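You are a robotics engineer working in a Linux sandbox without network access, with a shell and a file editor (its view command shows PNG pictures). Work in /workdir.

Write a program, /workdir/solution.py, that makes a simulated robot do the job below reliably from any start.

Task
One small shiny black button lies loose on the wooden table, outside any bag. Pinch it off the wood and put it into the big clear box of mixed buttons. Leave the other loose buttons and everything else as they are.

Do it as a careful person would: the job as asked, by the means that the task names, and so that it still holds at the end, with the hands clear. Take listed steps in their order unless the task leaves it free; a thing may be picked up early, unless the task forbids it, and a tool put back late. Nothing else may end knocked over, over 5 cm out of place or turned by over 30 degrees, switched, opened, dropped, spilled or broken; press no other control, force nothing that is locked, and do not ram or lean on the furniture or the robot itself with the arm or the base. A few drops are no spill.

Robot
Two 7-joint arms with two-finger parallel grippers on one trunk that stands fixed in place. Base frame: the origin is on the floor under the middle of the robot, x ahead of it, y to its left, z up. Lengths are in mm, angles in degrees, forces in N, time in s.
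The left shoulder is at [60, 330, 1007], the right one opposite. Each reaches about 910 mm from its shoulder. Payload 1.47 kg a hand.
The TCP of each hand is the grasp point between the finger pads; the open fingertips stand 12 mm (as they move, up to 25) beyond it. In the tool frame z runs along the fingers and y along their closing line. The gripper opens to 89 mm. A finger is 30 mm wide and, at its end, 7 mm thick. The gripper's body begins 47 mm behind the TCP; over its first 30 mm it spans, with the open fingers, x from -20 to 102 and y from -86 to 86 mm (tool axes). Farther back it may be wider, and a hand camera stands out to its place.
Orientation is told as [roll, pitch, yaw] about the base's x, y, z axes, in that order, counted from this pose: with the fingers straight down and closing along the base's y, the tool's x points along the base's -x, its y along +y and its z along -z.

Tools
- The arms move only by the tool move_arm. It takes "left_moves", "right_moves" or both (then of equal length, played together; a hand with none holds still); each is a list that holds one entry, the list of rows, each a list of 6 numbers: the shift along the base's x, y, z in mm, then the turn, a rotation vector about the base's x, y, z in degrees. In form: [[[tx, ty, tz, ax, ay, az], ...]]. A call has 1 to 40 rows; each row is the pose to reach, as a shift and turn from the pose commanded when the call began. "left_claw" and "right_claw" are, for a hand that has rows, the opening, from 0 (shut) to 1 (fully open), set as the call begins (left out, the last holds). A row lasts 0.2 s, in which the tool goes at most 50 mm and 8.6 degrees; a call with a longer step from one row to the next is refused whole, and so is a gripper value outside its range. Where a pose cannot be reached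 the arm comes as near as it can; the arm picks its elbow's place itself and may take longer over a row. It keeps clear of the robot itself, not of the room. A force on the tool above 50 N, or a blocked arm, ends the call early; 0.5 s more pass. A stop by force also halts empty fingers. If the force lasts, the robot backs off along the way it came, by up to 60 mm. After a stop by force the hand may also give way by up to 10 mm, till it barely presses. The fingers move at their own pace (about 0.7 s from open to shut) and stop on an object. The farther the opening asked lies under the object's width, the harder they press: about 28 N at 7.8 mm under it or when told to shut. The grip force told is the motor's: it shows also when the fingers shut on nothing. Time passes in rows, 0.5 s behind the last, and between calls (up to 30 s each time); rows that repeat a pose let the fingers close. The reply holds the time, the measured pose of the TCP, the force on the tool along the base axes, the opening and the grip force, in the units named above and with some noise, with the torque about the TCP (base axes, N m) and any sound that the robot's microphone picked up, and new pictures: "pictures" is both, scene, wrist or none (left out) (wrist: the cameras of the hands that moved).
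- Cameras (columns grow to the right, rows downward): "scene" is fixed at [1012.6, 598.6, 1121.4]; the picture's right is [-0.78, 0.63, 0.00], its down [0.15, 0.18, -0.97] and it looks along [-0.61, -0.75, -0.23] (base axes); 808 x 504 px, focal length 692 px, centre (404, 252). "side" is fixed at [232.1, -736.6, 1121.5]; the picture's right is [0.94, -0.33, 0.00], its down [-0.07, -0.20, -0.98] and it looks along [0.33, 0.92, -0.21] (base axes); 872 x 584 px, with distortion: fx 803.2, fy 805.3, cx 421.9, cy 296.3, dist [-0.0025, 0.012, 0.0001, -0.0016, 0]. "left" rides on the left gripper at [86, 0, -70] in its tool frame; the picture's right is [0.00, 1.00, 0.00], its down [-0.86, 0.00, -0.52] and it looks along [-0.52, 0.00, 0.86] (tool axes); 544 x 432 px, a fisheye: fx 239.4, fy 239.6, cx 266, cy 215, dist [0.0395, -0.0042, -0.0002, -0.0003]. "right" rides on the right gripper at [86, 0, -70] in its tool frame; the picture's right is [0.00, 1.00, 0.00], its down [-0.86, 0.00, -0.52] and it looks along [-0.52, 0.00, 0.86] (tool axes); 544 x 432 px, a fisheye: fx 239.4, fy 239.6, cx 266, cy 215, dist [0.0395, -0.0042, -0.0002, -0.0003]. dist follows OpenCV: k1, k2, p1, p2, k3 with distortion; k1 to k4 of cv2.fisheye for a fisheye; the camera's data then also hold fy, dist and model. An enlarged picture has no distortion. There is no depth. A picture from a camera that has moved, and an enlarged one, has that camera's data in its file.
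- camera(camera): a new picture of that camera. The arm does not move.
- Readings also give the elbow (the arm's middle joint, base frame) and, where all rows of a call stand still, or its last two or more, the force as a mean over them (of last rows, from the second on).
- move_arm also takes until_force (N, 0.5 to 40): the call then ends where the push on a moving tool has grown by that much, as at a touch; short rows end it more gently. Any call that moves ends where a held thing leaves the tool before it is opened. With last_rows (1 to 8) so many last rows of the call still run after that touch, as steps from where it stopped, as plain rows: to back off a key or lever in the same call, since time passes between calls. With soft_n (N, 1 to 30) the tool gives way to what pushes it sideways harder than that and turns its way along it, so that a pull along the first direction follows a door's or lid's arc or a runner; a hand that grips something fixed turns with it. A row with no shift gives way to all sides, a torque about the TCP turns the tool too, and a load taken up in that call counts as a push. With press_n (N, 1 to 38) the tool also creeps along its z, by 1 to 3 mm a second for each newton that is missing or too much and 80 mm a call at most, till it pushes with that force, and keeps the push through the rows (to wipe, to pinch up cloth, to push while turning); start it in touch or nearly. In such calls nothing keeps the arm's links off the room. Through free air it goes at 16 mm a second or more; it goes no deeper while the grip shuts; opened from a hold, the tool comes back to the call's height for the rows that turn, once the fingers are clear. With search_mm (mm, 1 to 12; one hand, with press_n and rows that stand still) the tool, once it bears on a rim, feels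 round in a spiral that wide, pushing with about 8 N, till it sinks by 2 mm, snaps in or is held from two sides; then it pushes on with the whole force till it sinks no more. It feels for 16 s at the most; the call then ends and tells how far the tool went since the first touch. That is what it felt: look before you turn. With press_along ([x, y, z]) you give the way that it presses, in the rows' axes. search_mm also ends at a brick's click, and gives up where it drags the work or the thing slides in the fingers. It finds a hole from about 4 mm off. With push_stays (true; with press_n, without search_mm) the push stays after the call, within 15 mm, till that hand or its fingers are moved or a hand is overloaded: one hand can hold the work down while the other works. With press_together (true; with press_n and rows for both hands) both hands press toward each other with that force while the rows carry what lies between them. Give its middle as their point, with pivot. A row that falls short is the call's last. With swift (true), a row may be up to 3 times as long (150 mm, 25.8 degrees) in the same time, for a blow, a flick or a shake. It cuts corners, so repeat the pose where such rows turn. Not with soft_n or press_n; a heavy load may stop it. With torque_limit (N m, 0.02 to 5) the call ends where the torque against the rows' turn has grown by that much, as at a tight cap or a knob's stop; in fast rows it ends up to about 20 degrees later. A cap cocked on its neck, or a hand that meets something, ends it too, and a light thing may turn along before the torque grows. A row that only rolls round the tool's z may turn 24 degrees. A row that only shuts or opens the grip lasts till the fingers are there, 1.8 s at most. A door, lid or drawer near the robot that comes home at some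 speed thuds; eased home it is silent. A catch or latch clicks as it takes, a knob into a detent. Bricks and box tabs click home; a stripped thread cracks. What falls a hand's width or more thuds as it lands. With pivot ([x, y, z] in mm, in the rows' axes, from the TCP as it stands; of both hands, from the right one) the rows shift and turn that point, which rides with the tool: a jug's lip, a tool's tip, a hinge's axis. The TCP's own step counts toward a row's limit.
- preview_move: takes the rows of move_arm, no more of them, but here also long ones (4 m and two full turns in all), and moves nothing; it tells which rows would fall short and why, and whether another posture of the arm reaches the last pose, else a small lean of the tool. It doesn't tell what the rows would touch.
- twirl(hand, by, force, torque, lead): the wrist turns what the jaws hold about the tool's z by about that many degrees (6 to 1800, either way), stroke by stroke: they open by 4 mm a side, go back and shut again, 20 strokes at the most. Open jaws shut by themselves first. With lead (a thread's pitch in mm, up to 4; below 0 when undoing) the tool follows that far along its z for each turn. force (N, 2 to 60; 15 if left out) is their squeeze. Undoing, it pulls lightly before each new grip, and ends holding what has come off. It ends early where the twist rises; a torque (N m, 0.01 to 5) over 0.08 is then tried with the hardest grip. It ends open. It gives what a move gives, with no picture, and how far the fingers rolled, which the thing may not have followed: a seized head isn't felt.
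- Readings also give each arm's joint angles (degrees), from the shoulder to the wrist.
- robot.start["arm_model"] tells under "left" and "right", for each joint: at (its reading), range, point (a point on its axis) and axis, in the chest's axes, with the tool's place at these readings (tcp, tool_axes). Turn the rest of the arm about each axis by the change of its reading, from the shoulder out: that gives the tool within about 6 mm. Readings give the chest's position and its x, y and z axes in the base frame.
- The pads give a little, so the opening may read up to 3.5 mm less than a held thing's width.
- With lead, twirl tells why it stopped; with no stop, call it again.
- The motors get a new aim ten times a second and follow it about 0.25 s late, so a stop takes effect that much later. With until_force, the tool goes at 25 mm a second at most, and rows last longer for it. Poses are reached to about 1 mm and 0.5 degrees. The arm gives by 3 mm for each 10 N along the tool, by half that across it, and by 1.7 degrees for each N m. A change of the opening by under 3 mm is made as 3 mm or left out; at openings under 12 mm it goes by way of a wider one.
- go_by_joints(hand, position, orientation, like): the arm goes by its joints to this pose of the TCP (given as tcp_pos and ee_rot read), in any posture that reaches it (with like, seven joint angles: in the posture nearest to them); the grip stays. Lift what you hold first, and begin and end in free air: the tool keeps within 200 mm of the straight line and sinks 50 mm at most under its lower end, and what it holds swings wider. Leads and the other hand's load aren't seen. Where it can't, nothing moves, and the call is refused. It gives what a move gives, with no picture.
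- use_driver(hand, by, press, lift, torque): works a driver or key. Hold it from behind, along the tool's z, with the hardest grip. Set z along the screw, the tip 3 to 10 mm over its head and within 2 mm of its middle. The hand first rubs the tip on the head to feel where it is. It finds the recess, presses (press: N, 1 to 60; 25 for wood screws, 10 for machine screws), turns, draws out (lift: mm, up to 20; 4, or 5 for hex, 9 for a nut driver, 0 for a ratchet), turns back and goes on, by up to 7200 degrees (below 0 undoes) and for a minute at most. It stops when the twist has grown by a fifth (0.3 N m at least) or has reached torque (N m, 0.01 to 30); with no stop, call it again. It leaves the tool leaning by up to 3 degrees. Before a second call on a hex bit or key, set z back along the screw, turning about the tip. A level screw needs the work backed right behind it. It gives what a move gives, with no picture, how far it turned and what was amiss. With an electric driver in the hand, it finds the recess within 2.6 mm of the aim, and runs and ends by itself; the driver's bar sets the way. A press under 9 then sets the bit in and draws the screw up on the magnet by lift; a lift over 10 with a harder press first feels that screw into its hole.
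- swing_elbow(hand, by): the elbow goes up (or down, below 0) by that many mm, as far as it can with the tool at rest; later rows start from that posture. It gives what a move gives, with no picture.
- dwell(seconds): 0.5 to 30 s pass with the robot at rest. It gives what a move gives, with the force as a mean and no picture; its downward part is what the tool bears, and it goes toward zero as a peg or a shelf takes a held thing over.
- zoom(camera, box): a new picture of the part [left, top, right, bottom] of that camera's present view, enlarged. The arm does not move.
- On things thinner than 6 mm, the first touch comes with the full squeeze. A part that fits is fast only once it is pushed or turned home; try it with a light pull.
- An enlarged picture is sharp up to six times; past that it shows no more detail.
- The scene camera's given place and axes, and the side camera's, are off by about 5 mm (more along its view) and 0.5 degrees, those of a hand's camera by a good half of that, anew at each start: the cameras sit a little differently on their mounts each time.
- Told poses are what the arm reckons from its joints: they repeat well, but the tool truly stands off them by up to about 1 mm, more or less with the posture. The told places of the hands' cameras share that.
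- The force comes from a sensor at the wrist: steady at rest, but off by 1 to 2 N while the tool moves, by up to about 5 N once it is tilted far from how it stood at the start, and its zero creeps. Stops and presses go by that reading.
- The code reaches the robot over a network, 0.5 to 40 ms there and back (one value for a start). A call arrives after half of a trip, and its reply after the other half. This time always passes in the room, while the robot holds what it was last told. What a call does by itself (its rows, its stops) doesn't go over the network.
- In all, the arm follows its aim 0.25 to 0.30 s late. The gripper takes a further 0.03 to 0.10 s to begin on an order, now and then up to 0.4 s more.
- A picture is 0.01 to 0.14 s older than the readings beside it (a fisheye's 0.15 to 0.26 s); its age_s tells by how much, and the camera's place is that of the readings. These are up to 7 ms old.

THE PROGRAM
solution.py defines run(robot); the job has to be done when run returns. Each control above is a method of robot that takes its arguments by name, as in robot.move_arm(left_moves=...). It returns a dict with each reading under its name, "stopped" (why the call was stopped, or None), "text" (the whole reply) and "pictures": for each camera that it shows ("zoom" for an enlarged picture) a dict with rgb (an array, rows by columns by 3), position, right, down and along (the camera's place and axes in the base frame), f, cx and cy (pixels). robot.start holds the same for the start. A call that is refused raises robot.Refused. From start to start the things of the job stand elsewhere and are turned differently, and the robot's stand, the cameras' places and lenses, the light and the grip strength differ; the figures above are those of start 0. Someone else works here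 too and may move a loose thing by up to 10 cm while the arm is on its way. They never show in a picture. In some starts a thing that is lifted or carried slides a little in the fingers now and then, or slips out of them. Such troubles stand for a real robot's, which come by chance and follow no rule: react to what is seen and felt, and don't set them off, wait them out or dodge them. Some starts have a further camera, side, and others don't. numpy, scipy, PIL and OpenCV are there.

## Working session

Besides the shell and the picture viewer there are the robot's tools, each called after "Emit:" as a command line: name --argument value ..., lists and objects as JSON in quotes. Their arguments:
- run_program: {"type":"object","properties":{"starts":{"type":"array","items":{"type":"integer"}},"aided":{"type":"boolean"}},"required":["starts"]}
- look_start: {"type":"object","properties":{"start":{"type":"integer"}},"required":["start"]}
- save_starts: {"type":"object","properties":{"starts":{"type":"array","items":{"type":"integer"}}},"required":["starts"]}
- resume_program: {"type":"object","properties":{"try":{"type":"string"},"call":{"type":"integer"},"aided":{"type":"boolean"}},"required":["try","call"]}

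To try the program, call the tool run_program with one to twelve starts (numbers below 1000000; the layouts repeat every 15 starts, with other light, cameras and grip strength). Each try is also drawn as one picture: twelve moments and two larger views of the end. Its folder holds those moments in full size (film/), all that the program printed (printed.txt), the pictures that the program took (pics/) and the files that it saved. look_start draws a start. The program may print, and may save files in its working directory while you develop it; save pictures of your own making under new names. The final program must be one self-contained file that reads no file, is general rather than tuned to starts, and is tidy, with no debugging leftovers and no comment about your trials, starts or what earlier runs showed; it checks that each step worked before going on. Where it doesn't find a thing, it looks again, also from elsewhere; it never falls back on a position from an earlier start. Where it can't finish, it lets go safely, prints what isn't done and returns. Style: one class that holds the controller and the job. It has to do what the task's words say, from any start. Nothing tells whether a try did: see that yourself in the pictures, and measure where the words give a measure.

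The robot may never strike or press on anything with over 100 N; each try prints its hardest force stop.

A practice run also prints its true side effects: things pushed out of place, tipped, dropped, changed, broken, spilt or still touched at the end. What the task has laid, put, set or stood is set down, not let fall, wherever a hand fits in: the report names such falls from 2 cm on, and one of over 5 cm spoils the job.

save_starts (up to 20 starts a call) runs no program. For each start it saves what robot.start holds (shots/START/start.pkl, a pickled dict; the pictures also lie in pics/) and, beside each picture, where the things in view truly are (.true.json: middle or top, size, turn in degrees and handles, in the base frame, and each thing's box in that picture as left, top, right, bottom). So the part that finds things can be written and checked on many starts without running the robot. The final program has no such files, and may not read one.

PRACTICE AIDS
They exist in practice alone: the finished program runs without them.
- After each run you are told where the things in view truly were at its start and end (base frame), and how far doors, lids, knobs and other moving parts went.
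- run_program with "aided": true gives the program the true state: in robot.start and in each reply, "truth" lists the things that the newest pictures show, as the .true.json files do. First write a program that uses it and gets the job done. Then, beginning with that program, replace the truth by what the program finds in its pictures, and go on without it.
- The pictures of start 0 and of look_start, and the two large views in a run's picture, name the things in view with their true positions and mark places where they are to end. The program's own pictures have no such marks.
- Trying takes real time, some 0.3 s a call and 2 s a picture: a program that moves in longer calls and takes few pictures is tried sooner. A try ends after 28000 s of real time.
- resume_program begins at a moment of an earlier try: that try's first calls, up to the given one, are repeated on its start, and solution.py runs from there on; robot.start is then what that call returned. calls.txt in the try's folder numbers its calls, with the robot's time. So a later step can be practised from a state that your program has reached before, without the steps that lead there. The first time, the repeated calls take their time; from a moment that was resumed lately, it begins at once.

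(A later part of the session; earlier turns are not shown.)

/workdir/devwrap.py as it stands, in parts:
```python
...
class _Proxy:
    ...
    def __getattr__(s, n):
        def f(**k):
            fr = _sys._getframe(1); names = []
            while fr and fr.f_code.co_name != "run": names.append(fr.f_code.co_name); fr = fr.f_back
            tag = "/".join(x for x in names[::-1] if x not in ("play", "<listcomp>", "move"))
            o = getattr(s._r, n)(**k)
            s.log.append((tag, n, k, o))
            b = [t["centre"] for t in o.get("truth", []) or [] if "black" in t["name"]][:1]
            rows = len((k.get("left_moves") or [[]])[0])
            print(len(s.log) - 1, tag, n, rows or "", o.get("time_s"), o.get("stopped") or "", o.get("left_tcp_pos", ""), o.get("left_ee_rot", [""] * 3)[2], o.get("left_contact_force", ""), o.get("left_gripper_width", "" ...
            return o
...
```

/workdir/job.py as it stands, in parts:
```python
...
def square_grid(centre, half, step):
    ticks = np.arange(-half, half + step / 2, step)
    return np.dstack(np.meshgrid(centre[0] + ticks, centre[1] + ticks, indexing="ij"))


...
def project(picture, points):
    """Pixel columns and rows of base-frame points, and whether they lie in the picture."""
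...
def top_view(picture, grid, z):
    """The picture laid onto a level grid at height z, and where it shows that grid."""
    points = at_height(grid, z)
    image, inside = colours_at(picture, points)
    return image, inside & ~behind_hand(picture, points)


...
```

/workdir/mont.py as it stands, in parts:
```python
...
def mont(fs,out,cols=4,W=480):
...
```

Emit:
run_program --starts '[0,6]' --aided true

```text
start 0: the program ran to its end; ended at 54 s after 34 calls; force stops 0; side effects: none; picture: runs/009_start0/film.png
truly, at the start (base frame, mm): small button middle [443.0, 164.0, 741.0], turned 13.0 degrees; button box middle [652.0, -70.0, 779.0], turned -44.0 degrees; baseball cap middle [507.0, 317.0, 768.0]; zip bag middle [511.0, 124.0, 740.0]; large button middle [554.0, 71.0, 742.0], turned 12.0 degrees; large button middle [581.0, 87.0, 742.0], turned -28.0 degrees; large button middle [538.0, 44.0, 742.0], turned 52.0 degrees; small button middle [621.0, 109.0, 741.0], turned 79.0 degrees; zip bag middle [649.0, 133.0, 741.0]; zip bag middle [681.0, 209.0, 741.0]; zip bag middle [681.0, 191.0, 740.0]; zip bag middle [713.0, 235.0, 742.0]
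truly, at the end (base frame, mm): small button middle [624.0, -7.0, 787.0], turned 53.0 degrees; button box middle [652.0, -70.0, 779.0], turned -44.0 degrees; baseball cap middle [507.0, 317.0, 768.0]; zip bag middle [511.0, 124.0, 740.0]; large button middle [581.0, 87.0, 742.0], turned -28.0 degrees; large button middle [554.0, 71.0, 742.0], turned 12.0 degrees; small button middle [621.0, 109.0, 741.0], turned 79.0 degrees; large button middle [538.0, 44.0, 742.0], turned 52.0 degrees; zip bag middle [649.0, 133.0, 741.0]; zip bag middle [681.0, 209.0, 741.0]; zip bag middle [681.0, 191.0, 740.0]; zip bag middle [705.0, 124.0, 743.0]; zip bag middle [713.0, 235.0, 742.0]; bag of a few white buttons middle [732.0, 285.0, 743.0], turned -45.0 degrees; bag of large cream buttons middle [751.0, 84.0, 753.0], turned -45.0 degrees; large button middle [708.0, 40.0, 742.0], turned 110.0 degrees
pinch:ok carry:ok set_down:ok

start 6: the program ran to its end; ended at 71 s after 77 calls; force stops 0; side effects: none; picture: runs/009_start6/film.png
truly, at the start (base frame, mm): small button middle [641.0, 250.0, 741.0], turned 159.0 degrees; button box middle [687.0, -35.0, 779.0], turned -44.0 degrees; baseball cap middle [542.0, 352.0, 768.0]; zip bag middle [546.0, 159.0, 740.0]; large button middle [590.0, 106.0, 742.0], turned 12.0 degrees; large button middle [573.0, 79.0, 742.0], turned 52.0 degrees; large button middle [616.0, 122.0, 742.0], turned -28.0 degrees
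truly, at the end (base frame, mm): small button middle [652.0, 15.0, 779.0], turned 117.0 degrees; button box middle [687.0, -35.0, 779.0], turned -44.0 degrees; zip bag middle [546.0, 159.0, 740.0]; baseball cap middle [542.0, 352.0, 768.0]; large button middle [590.0, 106.0, 742.0], turned 12.0 degrees; large button middle [616.0, 122.0, 742.0], turned -28.0 degrees; large button middle [573.0, 79.0, 742.0], turned 52.0 degrees; small button middle [656.0, 144.0, 741.0], turned 79.0 degrees; zip bag middle [685.0, 168.0, 741.0]; zip bag middle [716.0, 226.0, 740.0]; zip bag middle [717.0, 244.0, 741.0]; zip bag middle [741.0, 159.0, 743.0]; zip bag middle [748.0, 270.0, 742.0]; large button middle [743.0, 75.0, 742.0], turned 110.0 degrees; bag of large cream buttons middle [787.0, 119.0, 753.0], turned -45.0 degrees; bag of a few white buttons middle [767.0, 320.0, 743.0], turned -45.0 degrees
pinch:ok carry:ok set_down:ok
```

```bash
cd /workdir; cut -c1-230 runs/009_start0/log.txt; grep '>>' runs/009_start6/log.txt | cut -c1-400
```

```text
1 survey move_arm  1.8  [405.4, 223.4, 1070.1] 0.0 [0.4, -0.1, -0.3] 88.9 0.1 
2 survey/look_from/travel move_arm 6 3.7  [610.2, 119.6, 1039.8] 0.1 [0.6, -0.3, -0.4] 23.8 0.0 
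3 survey/look_from/look dwell  4.7  [609.9, 119.5, 1040.0] 0.0 [0.4, 0.0, -0.1] 23.8 0.1 
4 survey/look_from/look camera  None       
5 survey/look_from/travel move_arm 3 6.0  [510.1, 190.7, 1039.5] 0.2 [0.0, 0.5, 0.0] 23.8 0.0 
6 survey/look_from/look dwell  7.0  [510.2, 190.2, 1040.1] 0.2 [-0.1, -0.1, 0.0] 23.8 0.2 
7 survey/look_from/look camera  None       
   >> table_height 744.0 
8 survey/find_box/look dwell  10.7  [510.1, 190.2, 1040.0] 0.2 [-0.1, 0.1, 0.0] 23.8 0.1 
9 survey/find_box/look camera  None       
   >> fit_box (np.float32(0.5241214), array([647., -83.]), -44) 
10 search/scan/look dwell  13.0  [510.1, 190.2, 1040.0] 0.2 [-0.2, -0.1, 0.0] 23.8 0.2 
11 search/scan/look camera  None       
12 search/scan/enlarge zoom  None       
   >> best_button {'place': array([440.4, 164.7]), 'width': np.float64(10.377973427239697), 'axis': array([-1. ,  0.1]), 'on_wood': np.float64(1.0)} 
13 w/pinch/travel move_arm 4 14.6  [526.3, 164.7, 872.2] -0.3 [0.5, 0.3, -0.1] 23.8 0.0 
14 w/pinch/look dwell  15.6  [526.1, 164.6, 872.1] -0.3 [0.3, 0.0, 0.0] 23.8 0.0 
15 w/pinch/look camera  None       
16 w/pinch/enlarge zoom  None       
   >> best_button {'place': array([440.2, 163.8]), 'width': np.float64(10.835424703978669), 'axis': array([-1. ,  0.2]), 'on_wood': np.float64(1.0)} 
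   >> plan_pinch (55, 0) 
17 w/pinch/straddle/travel move_arm 7 17.8  [440.8, 164.0, 872.2] 55.1 [-0.1, 0.1, 0.2] 23.8 0.0 
18 w/pinch/straddle/feel_down move_arm 31 24.1 stopped in row 29 (left hand): the force on the tool changed by as much as was asked; the commanded pose now lies on the row's line, as far along as the tool got [440.0, 163.0, 765.4]
19 w/pinch/straddle/look dwell  25.1  [440.6, 163.9, 765.4] 55.1 [0.2, 0.4, 0.0] 23.8 0.1 
20 w/pinch/straddle/look camera  None       
21 w/pinch/straddle/enlarge zoom  None       
   >> between_jaws [-1.2 -2. ] 
22 w/pinch/stay move_arm 1 25.9  [440.7, 163.8, 765.4] 55.0 [-0.4, 0.6, 2.4] 24.2 0.1 
23 w/pinch/stay move_arm 4 27.7  [440.9, 163.4, 765.3] 55.0 [-0.5, 0.9, 3.0] 12.1 28.0 
   >> pinch True h=-0 w=12.1 out=188
24 w/carry/find_box/look dwell  28.7  [440.9, 163.4, 765.3] 55.0 [-0.5, 0.9, 3.1] 12.1 27.5 
25 w/carry/find_box/look camera  None       
   >> fit_box (np.float32(0.51613736), array([650., -80.]), -44) 
   >> route [[441.0, 163.0, 791.0], [457.0, 147.0, 791.0], [472.0, 132.0, 775.0], [488.0, 115.0, 775.0], [503.0, 99.0, 775.0], [520.0, 82.0, 815.0], [535.0, 66.0, 853.0], [550.0, 50.0, 853.0], [567.0, 33.0, 853.0], [582.0, 17.0, 8
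26 w/carry move_arm 13 33.2  [611.2, -16.7, 852.6] 55.0 [0.1, 0.6, -0.4] 12.1 27.8 
   >> carry True h=87 w=12.1 out=-59
27 w/set_down/feel_down move_arm 19 36.5 stopped in row 14 (left hand): the force on the tool changed by as much as was asked; the commanded pose now lies on the row's line, as far along as the tool got [612.3, -16.8, 808.5] 55.0 
28 w/set_down/stay move_arm 5 38.3  [612.2, -16.9, 808.8] 55.0 [-0.2, 0.4, 0.6] 20.3 0.2 
29 w/set_down/rise move_arm 12 41.2  [611.4, -16.7, 843.3] 55.0 [-0.2, 0.7, -0.4] 20.3 0.1 
   >> set_down True h=78 w=20.3 out=-59
30 rise move_arm 1 42.1  [611.9, -16.8, 868.2] 55.1 [0.2, 0.3, -0.1] 20.3 0.0 
31  dwell  50.6  [611.8, -16.7, 867.8] 55.1 [0.2, 0.4, -0.1] 20.3 0.0 
32 look_from/travel move_arm 7 52.6  [509.8, 189.7, 1039.6] -0.2 [0.0, 0.4, -0.4] 24.6 0.0 
33 look_from/look dwell  53.6  [510.0, 189.9, 1039.8] -0.1 [-0.1, 0.3, 0.0] 24.6 0.0 
34 look_from/look camera  None       
   >> table_height 735.0 
   >> fit_box (np.float32(0.5398148), array([683., -35.]), -44) 
   >> best_button None 
   >> best_button None 
   >> best_button None 
   >> best_button None 
   >> best_button None 
   >> best_button None 
   >> best_button None 
   >> best_button None 
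   >> best_button None 
   >> best_button None 
   >> best_button None 
   >> best_button None 
   >> best_button None 
   >> best_button None 
   >> best_button None 
   >> best_button None 
   >> best_button None 
   >> best_button None 
   >> best_button None 
   >> best_button None 
   >> best_button None 
   >> best_button None 
   >> best_button None 
   >> best_button {'place': array([642.7, 247.6]), 'width': np.float64(10.041501412664523), 'axis': array([-1. ,  0.1]), 'on_wood': np.float64(1.0)} 
   >> best_button {'place': array([643.3, 248.5]), 'width': np.float64(10.78201532079694), 'axis': array([-1. ,  0.3]), 'on_wood': np.float64(1.0)} 
   >> plan_pinch (-10, 0) 
   >> between_jaws [5.  0.8] 
   >> between_jaws [1.  0.2] 
   >> pinch True h=0 w=11.9 out=98
   >> fit_box (np.float32(0.4701403), array([680., -38.]), -44) 
   >> route [[640.0, 250.0, 799.0], [625.0, 229.0, 799.0], [613.0, 209.0, 799.0], [604.0, 186.0, 783.0], [598.0, 162.0, 815.0], [596.0, 138.0, 853.0], [598.0, 113.0, 853.0], [605.0, 89.0, 853.0], [615.0, 66.0, 853.0], [627.0, 46.0, 853.0], [642.0, 25.0, 853.0]] 
   >> carry True h=86 w=11.9 out=-60
   >> set_down True h=77 w=20.5 out=-59
```

View /workdir/runs/009_start6/film.png

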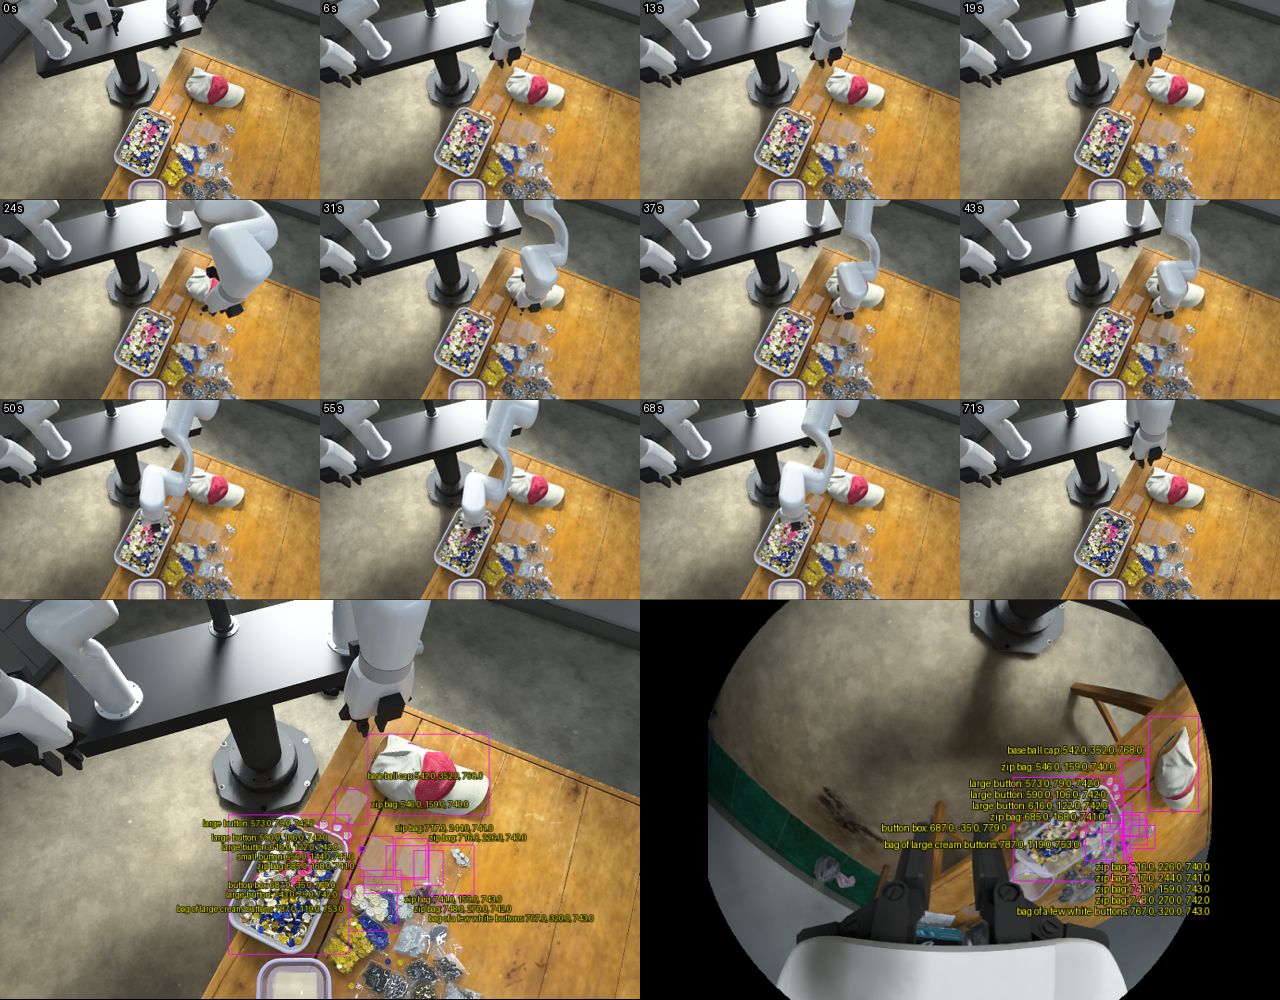

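```bash
cd /workdir; cat > dl.py <<'E'
import pickle,cv2,numpy as np,glob
from scipy.spatial.transform import Rotation as Rot
import job as J
np.set_printoptions(suppress=True,precision=2,linewidth=200)
def load(path):
    L=pickle.load(open(path+'/log.pkl','rb')); pics=[]; last=None
    for i,(t,n,k,o) in enumerate(L):
        if 'left_tcp_pos' in o: last=o
        for c,p in o.get('pictures',{}).items():
            p['rgb']=cv2.imdecode(p['rgb'],1) if p['rgb'].ndim<3 else p['rgb']
            if c in('left','zoom','right') and i:
                h='right' if c=='right' else 'left'
                p.update(tool=Rot.from_euler('xyz',last[h+'_ee_rot'],degrees=True).as_matrix()@J.TOOL_DOWN,tcp=np.array(last[h+'_tcp_pos']),width=last[h+'_gripper_width'],tag=t,i=i,cam=c,truth=o.get('truth'))
                pics.append(p)
    return L,pics
def button(L):
    return np.array(L[0][3]['truth'][0]['centre'])
E
python3 - <<'E'
from dl import *; from mont import mont
L,P=load('runs/009_start6'); b=button(L); ims=[]
for p in P:
    if p['cam']!='zoom': continue
    a,ok=J.top_view(p,J.square_grid(b,25,.25),743)
    if J.project(p,b[None])[2][0]:
        print(p['i'],p['tag'],p['position'],ok.mean(),a[100,100],a[100,160]); ims.append(a.astype(np.uint8)[::-1,::-1,::-1].copy())
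mont(ims,'v/m.png',4,300)
print(L[0][3]['truth'][0])
E
```

```text
16 search/scan/enlarge [ 423.7  190.1 1110.6] 1.0 [139. 156. 169.] [147. 114.  66.]
25 search/scan/enlarge [ 523.2  118.8 1110.4] 1.0 [ 89. 102. 107.] [167. 128.  76.]
27 search/scan/enlarge [ 523.2  118.8 1110.4] 1.0 [88. 91. 94.] [150. 116.  68.]
30 search/scan/enlarge [ 523.2  118.8 1110.4] 1.0 [ 93. 104. 115.] [167. 128.  75.]
38 search/scan/enlarge [ 423.7  190.3 1110.5] 1.0 [158. 172. 184.] [158. 122.  71.]
50 search/scan/enlarge [ 624.7  218.1 1111.5] 1.0 [31. 32. 31.] [146. 109.  57.]
54 w/pinch/enlarge [642.2 247.4 933.9] 1.0 [15. 17. 18.] [112.  82.  41.]
59 w/pinch/straddle/enlarge [558.9 263.2 835.9] 0.16994628845820647 [21. 24. 27.] [33. 34. 32.]
64 w/pinch/straddle/enlarge [555.  264.8 835.8] 0.08781960842553402 [17. 19. 23.] [27. 27. 27.]
{'name': 'small button', 'centre': [641.0, 250.0, 741.0], 'size': [12.0, 12.0, 3.0], 'yaw': 159.0, 'tilt': 0, 'foot_top_z': [740.0, 743.0]}
```

View /workdir/v/m.png

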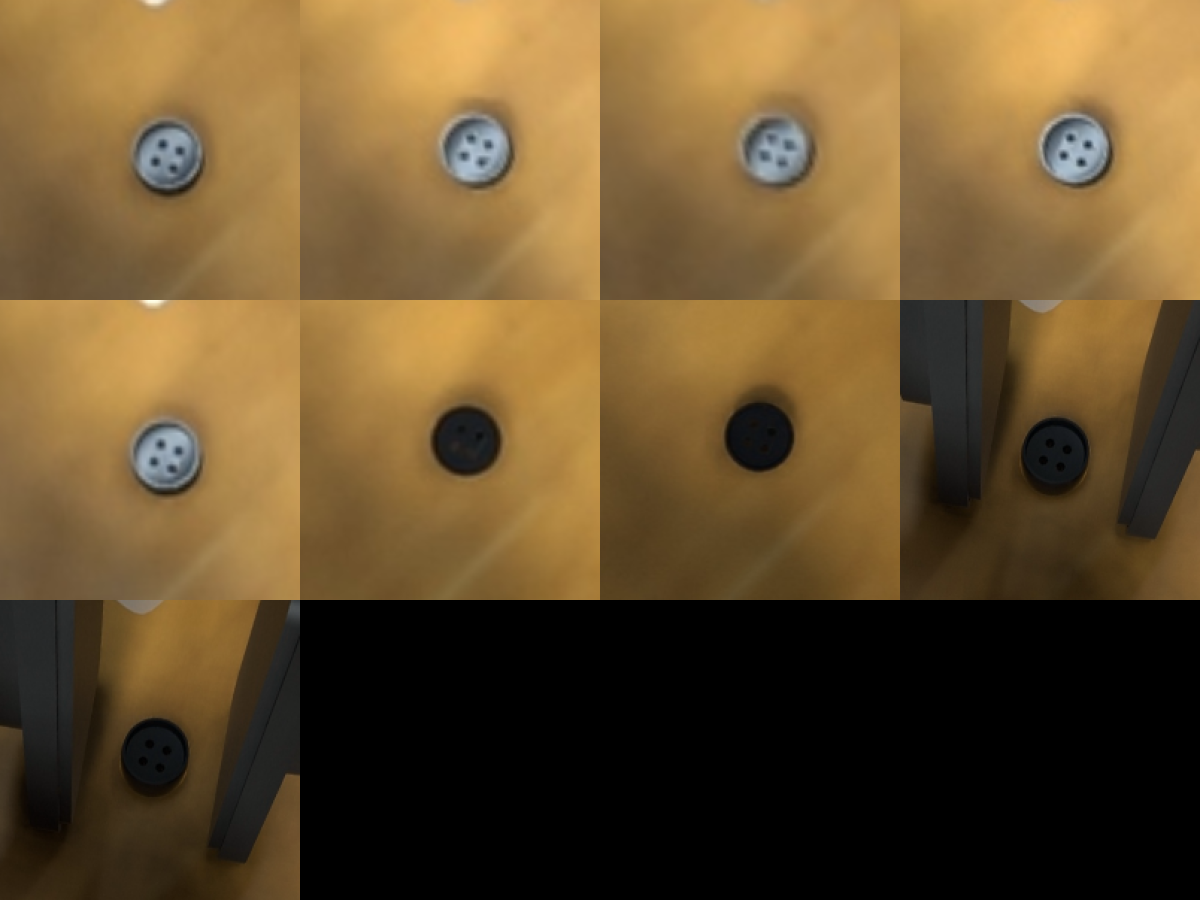

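```bash
cd /workdir; python3 - <<'E'
s=open('devwrap.py').read()
s=s.replace('''b = [t["centre"] for t in o.get("truth", []) or [] if "black" in t["name"]][:1]''','''b = [(t["centre"], t.get("tilt")) for t in o.get("truth", []) or [] if t["name"] == "small button" and t["size"][0] == 12.0 and t.get("yaw") != 79.0][:1] if o.get("pictures") else ""''')
s=s.replace('''o.get("stopped") or ""''','''(o.get("stopped") or "")[:75]''')
open('devwrap.py','w').write(s)
E
cat job.py devwrap.py > solution.py
```

```text
(no output)
```

Emit:
run_program --starts '[1,4,7,19]' --aided true

```text
start 1: the program ran to its end; ended at 56 s after 34 calls; force stops 0; side effects: none; picture: runs/010_start1/film.png
truly, at the start (base frame, mm): small button middle [395.0, 206.0, 741.0], turned 1.0 degrees; button box middle [652.0, -70.0, 779.0], turned -44.0 degrees; baseball cap middle [507.0, 317.0, 768.0]; large button middle [538.0, 44.0, 742.0], turned 52.0 degrees; large button middle [554.0, 71.0, 742.0], turned 12.0 degrees; zip bag middle [511.0, 124.0, 740.0]; large button middle [581.0, 87.0, 742.0], turned -28.0 degrees; small button middle [621.0, 109.0, 741.0], turned 79.0 degrees
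truly, at the end (base frame, mm): small button middle [602.0, -7.0, 763.0], turned 75.0 degrees; button box middle [652.0, -70.0, 779.0], turned -44.0 degrees; baseball cap middle [507.0, 317.0, 768.0]; zip bag middle [511.0, 124.0, 740.0]; large button middle [581.0, 87.0, 742.0], turned -28.0 degrees; large button middle [554.0, 71.0, 742.0], turned 12.0 degrees; small button middle [621.0, 109.0, 741.0], turned 79.0 degrees; large button middle [538.0, 44.0, 742.0], turned 52.0 degrees; zip bag middle [649.0, 133.0, 741.0]; zip bag middle [681.0, 209.0, 741.0]; zip bag middle [681.0, 191.0, 740.0]; zip bag middle [705.0, 124.0, 743.0]; zip bag middle [713.0, 235.0, 742.0]; bag of a few white buttons middle [732.0, 285.0, 743.0], turned -45.0 degrees; bag of large cream buttons middle [751.0, 84.0, 753.0], turned -45.0 degrees; large button middle [708.0, 40.0, 742.0], turned 110.0 degrees
pinch:ok carry:ok set_down:ok

start 4: the program ran to its end; ended at 54 s after 40 calls; force stops 0; side effects: none; picture: runs/010_start4/film.png
truly, at the start (base frame, mm): small button middle [474.0, 209.0, 741.0], turned -42.0 degrees; button box middle [722.0, -71.0, 779.0], turned -44.0 degrees; large button middle [608.0, 43.0, 742.0], turned 52.0 degrees; large button middle [625.0, 71.0, 742.0], turned 12.0 degrees; baseball cap middle [578.0, 316.0, 768.0]; zip bag middle [581.0, 124.0, 740.0]; large button middle [652.0, 87.0, 742.0], turned -28.0 degrees; small button middle [692.0, 108.0, 741.0], turned 79.0 degrees
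truly, at the end (base frame, mm): small button middle [691.0, 32.0, 786.0], turned -118.0 degrees; button box middle [722.0, -71.0, 779.0], turned -44.0 degrees; baseball cap middle [578.0, 316.0, 768.0]; zip bag middle [581.0, 124.0, 740.0]; large button middle [625.0, 71.0, 742.0], turned 12.0 degrees; large button middle [652.0, 87.0, 742.0], turned -28.0 degrees; large button middle [608.0, 43.0, 742.0], turned 52.0 degrees; small button middle [692.0, 108.0, 741.0], turned 79.0 degrees; zip bag middle [720.0, 133.0, 741.0]; zip bag middle [752.0, 209.0, 741.0]; zip bag middle [752.0, 191.0, 740.0]; zip bag middle [776.0, 124.0, 743.0]; zip bag middle [784.0, 235.0, 742.0]; bag of a few white buttons middle [803.0, 285.0, 743.0], turned -45.0 degrees; large button middle [778.0, 39.0, 742.0], turned 110.0 degrees; bag of large cream buttons middle [822.0, 83.0, 753.0], turned -45.0 degrees
lost over box
pinch:ok carry:NO(h=87 w=0.0 out=-36)

start 7: the program ran to its end; ended at 57 s after 39 calls; force stops 0; side effects: none; picture: runs/010_start7/film.png
truly, at the start (base frame, mm): small button middle [407.0, 206.0, 741.0], turned -171.0 degrees; button box middle [722.0, -71.0, 779.0], turned -44.0 degrees; baseball cap middle [578.0, 316.0, 768.0]; zip bag middle [581.0, 124.0, 740.0]
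truly, at the end (base frame, mm): small button middle [660.0, -51.0, 784.0], turned 70.0 degrees; button box middle [722.0, -71.0, 779.0], turned -44.0 degrees; baseball cap middle [578.0, 316.0, 768.0]; zip bag middle [581.0, 124.0, 740.0]; large button middle [625.0, 71.0, 742.0], turned 12.0 degrees; large button middle [652.0, 87.0, 742.0], turned -28.0 degrees; large button middle [608.0, 43.0, 742.0], turned 52.0 degrees; small button middle [692.0, 108.0, 741.0], turned 79.0 degrees; zip bag middle [720.0, 133.0, 741.0]; zip bag middle [752.0, 209.0, 741.0]; zip bag middle [752.0, 191.0, 740.0]; zip bag middle [776.0, 124.0, 743.0]; zip bag middle [784.0, 235.0, 742.0]; bag of a few white buttons middle [803.0, 285.0, 743.0], turned -45.0 degrees; large button middle [778.0, 39.0, 742.0], turned 110.0 degrees; bag of large cream buttons middle [822.0, 83.0, 753.0], turned -45.0 degrees
pinch:ok carry:ok set_down:ok

start 19: the program ran to its end; ended at 40 s after 35 calls; force stops 0; side effects: button black is still touched; button black does not stay where it was left; picture: runs/010_start19/film.png
truly, at the start (base frame, mm): small button middle [474.0, 209.0, 741.0], turned -42.0 degrees; button box middle [722.0, -70.0, 779.0], turned -44.0 degrees; baseball cap middle [577.0, 317.0, 768.0]; zip bag middle [581.0, 124.0, 740.0]; large button middle [625.0, 71.0, 742.0], turned 12.0 degrees; large button middle [608.0, 44.0, 742.0], turned 52.0 degrees; large button middle [652.0, 87.0, 742.0], turned -28.0 degrees; small button middle [692.0, 109.0, 741.0], turned 79.0 degrees; zip bag middle [720.0, 133.0, 741.0]
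truly, at the end (base frame, mm): small button middle [659.0, 10.0, 828.0], turned -42.0 degrees; button box middle [722.0, -70.0, 779.0], turned -44.0 degrees; large button middle [608.0, 44.0, 742.0], turned 52.0 degrees; large button middle [625.0, 71.0, 742.0], turned 12.0 degrees; large button middle [652.0, 87.0, 742.0], turned -28.0 degrees; small button middle [692.0, 109.0, 741.0], turned 79.0 degrees; large button middle [778.0, 40.0, 742.0], turned 110.0 degrees; zip bag middle [581.0, 124.0, 740.0]; zip bag middle [720.0, 133.0, 741.0]; zip bag middle [776.0, 124.0, 743.0]; bag of large cream buttons middle [822.0, 84.0, 753.0], turned -45.0 degrees; zip bag middle [752.0, 191.0, 740.0]; bag of blue buttons middle [839.0, 117.0, 746.0], turned -45.0 degrees; bag of small yellow buttons middle [878.0, 39.0, 752.0], turned -45.0 degrees; zip bag middle [752.0, 209.0, 741.0]; bag of blue buttons middle [877.0, 69.0, 748.0], turned -45.0 degrees
Not done: the hand did not get over the box (out of reach)
pinch:ok
```

```bash
cd /workdir; for s in 1 4 7 19; do echo == $s; grep -E '>> (plan|betw|route|fit|table|pinch)|carry|set_down' runs/010_start$s/log.txt | grep -v 'dwell\|camera' | cut -c1-420; done; python3 - <<'E'
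import pickle
L=pickle.load(open('runs/010_start19/log.pkl','rb'))
print(L[-1][3]['text'])
E
```

```text
== 1
   >> table_height 735.0 
   >> fit_box (np.float32(0.46687073), array([650., -68.]), -44) 
   >> plan_pinch (45, 0) 
   >> between_jaws [ 2.  -1.2] 
   >> pinch True h=0 w=12.1 out=243
   >> fit_box (np.float32(0.47945395), array([647., -71.]), -44) 
   >> route [[396.0, 207.0, 808.0], [400.0, 184.0, 808.0], [411.0, 163.0, 775.0], [425.0, 142.0, 775.0], [440.0, 125.0, 775.0], [457.0, 107.0, 775.0], [475.0, 91.0, 775.0], [494.0, 75.0, 808.0], [511.0, 61.0, 836.0], [530.0, 47.0, 853.0], [550.0, 32.0, 853.0], [569.0, 19.0, 853.0], [588.0, 6.0, 853.0], [609.0, -8.0, 853.0]] 
26 w/carry move_arm 14 35.1  [608.7, -7.9, 851.8] 45.0 [-0.2, 0.0, 0.4] 12.1 28.2 
   >> carry True h=87 w=12.1 out=-60
27 w/set_down/feel_down move_arm 18 38.3 stopped in row 14 (left hand): the force on the tool changed by as much as  [609.3, -7.6, 807.2] 45.1 [-0.2, 0.0, 1.9] 12.1 27.4 
28 w/set_down/stay move_arm 5 40.5  [608.8, -7.6, 807.7] 45.1 [0.9, -0.7, 2.0] 20.1 0.0 
29 w/set_down/rise move_arm 12 43.5  [608.8, -7.7, 842.1] 45.1 [-0.2, 0.0, 0.0] 20.5 0.0 
   >> set_down True h=77 w=20.5 out=-60
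== 4
   >> table_height 735.0 
   >> fit_box (np.float32(0.40360767), array([716., -68.]), -44) 
   >> plan_pinch (45, -7) 
   >> between_jaws [-5.5  2.8] 
   >> between_jaws [-5.8 -0.2] 
   >> pinch True h=0 w=12.0 out=235
   >> fit_box (np.float32(0.38082555), array([713., -71.]), -44) 
   >> fit_box (np.float32(0.0031224173), array([521., 148.]), 2) 
   >> route [[470.0, 203.0, 775.0], [487.0, 186.0, 775.0], [503.0, 170.0, 775.0], [522.0, 151.0, 775.0], [539.0, 134.0, 775.0], [556.0, 117.0, 779.0], [574.0, 99.0, 808.0], [590.0, 83.0, 815.0], [608.0, 65.0, 853.0], [626.0, 47.0, 853.0], [642.0, 31.0, 853.0], [661.0, 12.0, 853.0], [678.0, -5.0, 853.0]] 
33 w/carry move_arm 14 37.8 stopped in row 14 (left hand): the held thing left the tool; the commanded  [661.1, 12.1, 852.0] 45.3 [0.0, 0.3, 0.1] 0.0 21.4 
   >> carry False h=87 w=0.0 out=-36
== 7
   >> table_height 738.0 
   >> fit_box (np.float32(0.40927684), array([722., -74.]), -44) 
   >> plan_pinch (45, 0) 
   >> between_jaws [4.5 1.5] 
   >> between_jaws [ 0.  -0.5] 
   >> pinch True h=0 w=12.2 out=290
   >> fit_box (np.float32(0.41560546), array([722., -74.]), -44) 
   >> route [[407.0, 206.0, 775.0], [429.0, 200.0, 775.0], [448.0, 187.0, 775.0], [466.0, 172.0, 775.0], [484.0, 156.0, 775.0], [501.0, 139.0, 775.0], [517.0, 122.0, 775.0], [535.0, 104.0, 775.0], [551.0, 86.0, 775.0], [565.0, 71.0, 808.0], [583.0, 51.0, 815.0], [598.0, 34.0, 853.0], [614.0, 15.0, 853.0], [627.0, -0.0, 853.0], [645.0, -20.0, 853.0], [659.0, -37.0, 853.0]] 
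31 w/carry move_arm 16 36.2  [658.5, -38.0, 852.9] 45.1 [-0.3, -0.2, 0.3] 12.2 27.6 
   >> carry True h=88 w=12.2 out=-60
32 w/set_down/feel_down move_arm 19 39.5 stopped in row 14 (left hand): the force on the tool changed by as much as  [658.6, -37.2, 809.8] 45.1 [-0.1, -0.3, 2.3] 12.2 28.1 
33 w/set_down/stay move_arm 5 41.3  [658.5, -37.5, 809.0] 45.1 [-0.2, -0.3, 1.1] 20.1 0.0 
34 w/set_down/rise move_arm 12 44.2  [658.6, -37.3, 843.2] 45.1 [-0.4, 0.1, 0.2] 20.1 0.1 
   >> set_down True h=78 w=20.1 out=-60
== 19
   >> table_height 744.0 
   >> fit_box (np.float32(0.36762455), array([719., -80.]), -44) 
   >> fit_box (np.float32(0.6446037), array([713., -71.]), -44) 
   >> plan_pinch (45, -7) 
   >> between_jaws [-11.   0.] 
   >> between_jaws [-5.5 -1. ] 
   >> pinch True h=0 w=12.0 out=236
   >> fit_box (np.float32(0.34446752), array([722., -74.]), -44) 
   >> fit_box (np.float32(0.0033670291), array([419., 256.]), 88) 
   >> route [[470.0, 205.0, 783.0], [474.0, 182.0, 783.0], [483.0, 162.0, 775.0], [497.0, 141.0, 775.0], [510.0, 124.0, 775.0], [527.0, 106.0, 775.0], [545.0, 90.0, 775.0], [562.0, 74.0, 808.0], [579.0, 61.0, 836.0], [598.0, 46.0, 853.0], [618.0, 32.0, 853.0], [636.0, 19.0, 853.0], [655.0, 5.0, 853.0], [675.0, -8.0, 853.0]] 
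35 w/carry move_arm 14 40.1  [654.7, 6.1, 851.0] 45.2 [-0.1, 0.1, -0.3] 12.0 27.9 
time_s: 40.1
left_tcp_pos: [654.7, 6.1, 851.0]
left_ee_rot: [0.2, 0.1, 45.2]
left_contact_force: [-0.1, 0.1, -0.3]
left_wrist_torque: [-0.02, -0.01, -0.01]
left_gripper_width: 12.0
left_gripper_force: 27.9
left_joint angles: [175.4, -79.6, -91.1, 58.8, -80.5, 94.6, -80.2]
left_elbow: [351.9, 301.1, 1059.0]
left hand out of reach, approached as far as the arm can: row 14 (row 14: joint 1 at its end (1 is at the shoulder); short by 25.0 mm and 0.0 degrees)
right_tcp_pos: [449.7, -310.0, 1100.1]
right_ee_rot: [0.0, -0.1, 0.0]
right_contact_force: [0.1, 0.0, 0.0]
right_wrist_torque: [0.0, 0.03, -0.01]
right_gripper_width: 23.5
right_gripper_force: 0.1
right_joint angles: [34.2, -19.0, -25.6, 112.2, -8.1, 85.0, -169.5]
right_elbow: [30.9, -377.0, 1299.1]
left joints allow a turn about the tool's z of: [90.0, -250.0]
chest position: [-0.1, -0.0, 1007.0]
chest axes: [[1.0, 0.0001, 0.0], [-0.0001, 1.0, 0.0], [0.0, 0.0, 1.0]]
```

```bash
cd /workdir; python3 - <<'E'
import pickle,numpy as np
L=pickle.load(open('runs/010_start19/log.pkl','rb'))
m=L[0][3]['arm_model']['left']
print(m)
for s in (19,4,7,1):
    L=pickle.load(open(f'runs/010_start{s}/log.pkl','rb')); print(s)
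    for t,n,k,o in L:
        if n in('move_arm','start') and 'stay' not in t: print(' ',t[-20:],o['left_tcp_pos'],o['left_joint angles'],o['left_elbow'])
E
```

```text
{'at': [92.32, -42.5, -52.83, 121.84, -32.61, 87.61, -130.33], 'range': [[-175.0, 175.0], [-116.0, 118.0], [-175.0, 175.0], [-3.0, 181.0], [-175.0, 175.0], [-95.0, 178.0], [-175.0, 175.0]], 'point': [[60.0, 330.0, 0.0], [60.0, 330.0, 0.0], [68.0, 527.8, 216.0], [108.9, 502.7, 237.4], [363.9, 266.8, 288.2], [363.9, 266.8, 288.2], [413.1, 208.9, 191.2]], 'axis': [[0.0, 0.0, -1.0], [0.9992, -0.0405, 0.0], [-0.0273, -0.6751, -0.7372], [0.6275, 0.5625, -0.5384], [-0.6466, 0.7617, 0.0421], [0.7623, 0.6472, 0.0], [0.0002, -0.0003, 1.0]], 'slides': [False, False, False, False, False, False, False], 'tcp': [413.1, 208.9, 41.4], 'tool_axes': [[-1.0, 0.0, 0.0002], [0.0, 1.0, 0.0003], [-0.0002, 0.0003, -1.0]]}
19
  start [413.0, 209.2, 1048.4] [92.3, -42.5, -52.8, 121.8, -32.6, 87.6, -130.3] [109.1, 502.9, 1244.0]
  survey [413.1, 209.0, 1048.4] [92.3, -42.5, -52.8, 121.8, -32.6, 87.6, -130.3] [109.1, 502.9, 1244.0]
  vey/look_from/travel [610.0, 120.2, 1039.5] [157.7, -40.5, -109.7, 72.5, -37.7, 91.4, -138.3] [266.9, 361.0, 1218.0]
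  vey/look_from/travel [510.0, 189.2, 1040.0] [111.4, -26.4, -79.2, 105.8, -26.3, 80.3, -142.1] [151.9, 423.9, 1274.0]
  w/pinch/travel [557.1, 207.5, 872.1] [131.1, -37.0, -107.6, 113.0, -40.9, 61.4, -138.1] [222.0, 439.9, 1232.1]
  inch/straddle/travel [467.0, 202.2, 872.1] [107.8, -16.6, -88.5, 133.4, -22.4, 49.5, -100.6] [135.0, 392.0, 1287.9]
  h/straddle/feel_down [467.2, 201.5, 764.8] [137.4, -27.7, -122.4, 135.5, -41.6, 36.2, -87.7] [209.0, 406.9, 1252.8]
  inch/straddle/travel [470.0, 205.2, 780.7] [133.7, -25.9, -118.4, 135.5, -38.7, 37.9, -90.3] [197.0, 406.9, 1259.9]
  h/straddle/feel_down [470.2, 205.7, 764.8] [136.6, -28.5, -122.0, 135.0, -42.3, 36.8, -87.8] [210.0, 410.0, 1251.1]
  w/carry [654.7, 6.1, 851.0] [175.4, -79.6, -91.1, 58.8, -80.5, 94.6, -80.2] [351.9, 301.1, 1059.0]
4
  start [420.1, 193.9, 1129.6] [94.7, -34.1, -51.0, 105.8, -26.0, 96.6, -134.1] [111.9, 463.1, 1268.1]
  survey [420.1, 193.9, 1129.6] [94.7, -34.1, -51.0, 105.8, -26.0, 96.6, -134.1] [111.9, 463.1, 1268.1]
  vey/look_from/travel [610.2, 119.5, 1040.7] [158.7, -38.6, -112.8, 72.8, -35.0, 90.0, -139.7] [263.0, 356.8, 1222.9]
  vey/look_from/travel [510.7, 189.7, 1039.3] [108.8, -19.3, -80.7, 106.0, -19.9, 78.0, -147.1] [138.1, 397.9, 1286.1]
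  w/pinch/travel [562.9, 207.1, 863.0] [136.3, -33.7, -114.8, 112.2, -36.1, 58.3, -141.6] [223.9, 420.0, 1239.0]
  inch/straddle/travel [472.0, 202.8, 863.9] [116.4, -8.3, -98.6, 133.7, -11.6, 45.7, -108.9] [129.0, 352.1, 1296.0]
  h/straddle/feel_down [471.8, 201.8, 765.0] [141.0, -26.2, -126.0, 134.9, -38.2, 35.3, -90.2] [209.0, 396.0, 1256.0]
  inch/straddle/travel [468.9, 203.3, 780.6] [137.2, -23.5, -121.7, 135.8, -34.9, 36.6, -92.5] [195.1, 394.1, 1265.0]
  h/straddle/feel_down [469.3, 204.2, 765.0] [139.7, -26.2, -125.0, 135.4, -38.7, 35.3, -90.0] [206.9, 397.9, 1257.0]
  w/carry [661.1, 12.1, 852.0] [175.4, -79.7, -91.0, 57.7, -80.6, 94.7, -81.3] [351.9, 301.1, 1059.0]
  rise [661.6, 13.0, 861.2] [175.7, -78.9, -90.8, 56.9, -80.1, 95.5, -81.8] [350.9, 298.9, 1063.0]
  look_from/rise [661.2, 13.3, 868.1] [175.9, -78.3, -90.6, 56.5, -79.8, 96.0, -81.9] [349.8, 298.1, 1066.1]
  look_from/travel [510.2, 189.6, 1039.2] [132.0, -71.0, -61.8, 101.1, -64.1, 111.7, -117.4] [273.9, 499.0, 1125.9]
7
  start [396.5, 238.8, 1114.2] [29.9, -24.9, -11.1, 116.3, -4.6, 88.2, -160.0] [-1.0, 377.1, 1294.1]
  survey [396.4, 238.9, 1114.2] [29.9, -24.9, -11.1, 116.3, -4.6, 88.1, -160.0] [-1.0, 377.1, 1294.1]
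  vey/look_from/travel [610.2, 119.2, 1040.8] [28.8, 23.8, -10.8, 73.9, 4.4, 83.0, -161.6] [210.1, 259.0, 1254.1]
  vey/look_from/travel [509.9, 190.1, 1040.4] [28.6, -1.8, -11.2, 106.9, -0.2, 74.7, -162.6] [102.1, 319.1, 1301.0]
  w/pinch/travel [494.7, 207.4, 866.6] [26.7, 4.5, -11.0, 129.6, 1.0, 45.8, -165.0] [131.0, 306.1, 1295.1]
  inch/straddle/travel [411.1, 207.6, 866.4] [26.8, -10.1, -7.5, 145.8, -2.2, 44.1, -113.7] [63.1, 335.9, 1305.2]
  h/straddle/feel_down [411.3, 207.9, 765.4] [26.5, 6.4, -7.1, 149.3, 2.6, 24.4, -117.7] [137.9, 298.0, 1292.0]
  inch/straddle/travel [407.2, 205.4, 781.5] [27.0, 2.8, -7.0, 150.0, 0.2, 27.1, -115.7] [122.0, 306.1, 1297.0]
  h/straddle/feel_down [406.8, 205.9, 765.4] [26.7, 5.8, -6.7, 150.1, 1.2, 24.1, -116.0] [135.9, 299.1, 1292.9]
  w/carry [658.5, -38.0, 852.9] [32.6, 58.2, -2.4, 47.4, 2.1, 74.6, -104.1] [294.0, 182.9, 1116.9]
  w/set_down/feel_down [658.6, -37.2, 809.8] [32.5, 59.8, -1.9, 51.5, 1.8, 68.8, -104.1] [297.1, 181.0, 1109.1]
  w/set_down/rise [658.6, -37.3, 843.2] [32.3, 58.1, -1.7, 49.0, 1.5, 73.0, -103.9] [295.1, 182.9, 1117.0]
  rise [658.7, -37.1, 868.7] [32.1, 57.5, -1.4, 45.9, 1.2, 76.6, -104.3] [293.9, 185.0, 1120.0]
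  look_from/travel [508.3, 189.3, 1038.4] [15.9, -1.8, 1.3, 107.2, 0.4, 74.6, -162.8] [101.0, 317.1, 1302.1]
1
  start [411.2, 213.1, 1115.1] [91.7, -38.8, -48.8, 110.9, -28.3, 96.2, -133.2] [104.2, 486.0, 1256.9]
  survey [411.2, 213.1, 1115.1] [91.6, -38.8, -48.8, 110.9, -28.3, 96.2, -133.2] [104.2, 486.0, 1256.9]
  vey/look_from/travel [610.2, 120.3, 1040.1] [158.1, -39.2, -111.5, 72.9, -36.0, 90.4, -139.1] [263.8, 359.1, 1222.1]
  vey/look_from/travel [510.5, 190.5, 1039.4] [109.6, -22.7, -79.9, 106.1, -22.9, 78.8, -144.8] [143.9, 410.9, 1281.1]
  w/pinch/travel [480.0, 207.4, 863.4] [114.0, -25.1, -94.6, 130.9, -32.5, 51.9, -140.0] [159.9, 426.0, 1271.1]
  inch/straddle/travel [395.4, 207.5, 863.4] [80.7, -24.1, -60.5, 147.3, -28.4, 48.9, -92.9] [89.0, 431.9, 1284.9]
  h/straddle/feel_down [395.5, 207.7, 765.0] [130.6, -11.7, -114.6, 151.4, -24.9, 26.0, -96.8] [148.9, 360.0, 1288.8]
  w/carry [608.7, -7.9, 851.8] [59.3, 48.6, -42.1, 76.5, 33.3, 67.3, -120.7] [216.0, 137.1, 1170.9]
  w/set_down/feel_down [609.3, -7.6, 807.2] [59.1, 52.2, -41.0, 78.2, 35.9, 62.8, -122.1] [221.0, 128.1, 1155.0]
  w/set_down/rise [608.8, -7.7, 842.1] [59.3, 49.2, -41.7, 77.2, 33.6, 66.1, -120.9] [216.2, 135.0, 1169.1]
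  rise [609.0, -7.8, 868.1] [59.2, 47.5, -42.2, 75.4, 31.7, 68.9, -119.7] [214.0, 140.0, 1176.1]
  look_from/travel [509.5, 190.1, 1039.7] [68.5, -2.5, -50.1, 106.7, -2.2, 75.0, -161.2] [105.0, 325.0, 1301.0]
```

```bash
cd /workdir; python3 - <<'E'
from dl import *; from mont import mont
ims=[]
for r in ('010_start19','010_start4','009_start6'):
    L,P=load('runs/'+r)
    p=[p for p in P if p['cam']=='right'][-1]
    a,ok=J.top_view(p,J.square_grid((650,-50),300,1.5),818)
    ims+=[p['rgb'][...,::-1].copy(),(a*(.5+.5*ok[...,None])).astype(np.uint8)[::-1,::-1,::-1].copy()]
    print(L[0][3]['right_joint angles'],L[1][3]['right_joint angles'],L[1][3]['text'][-250:])
mont(ims,'v/m.png',2,500)
E
```

```text
[45.3, -14.1, -6.9, 117.1, -1.8, 76.9, -141.0] [34.2, -19.1, -25.5, 112.3, -8.2, 85.0, -169.4] , -19.1, -25.5, 112.3, -8.2, 85.0, -169.4]
right_elbow: [30.1, -377.1, 1299.0]
right joints allow a turn about the tool's z of: [360.0, -10.0]
chest position: [-0.1, -0.1, 1007.0]
chest axes: [[1.0, -0.0001, 0.0], [0.0001, 1.0, 0.0], [0.0, 0.0, 1.0]]
[35.9, -6.9, -6.5, 112.6, -0.8, 74.2, -150.4] [26.3, -18.1, -19.3, 112.3, -5.8, 84.7, -171.8] 3, -18.1, -19.3, 112.3, -5.8, 84.7, -171.8]
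right_elbow: [28.0, -365.0, 1301.0]
right joints allow a turn about the tool's z of: [360.0, -10.0]
chest position: [-0.1, 0.0, 1007.0]
chest axes: [[1.0, 0.0, 0.0], [0.0, 1.0, -0.0001], [0.0, 0.0001, 1.0]]
[35.4, -9.7, 3.2, 99.4, 0.6, 90.3, -141.3] [23.8, -17.6, -17.3, 112.0, -5.1, 84.8, -172.4] .8, -17.6, -17.3, 112.0, -5.1, 84.8, -172.4]
right_elbow: [28.9, -361.0, 1301.0]
right joints allow a turn about the tool's z of: [360.0, 0.0]
chest position: [-0.2, -0.0, 1007.1]
chest axes: [[1.0, -0.0001, 0.0], [0.0001, 1.0, 0.0], [0.0, 0.0, 1.0]]
```

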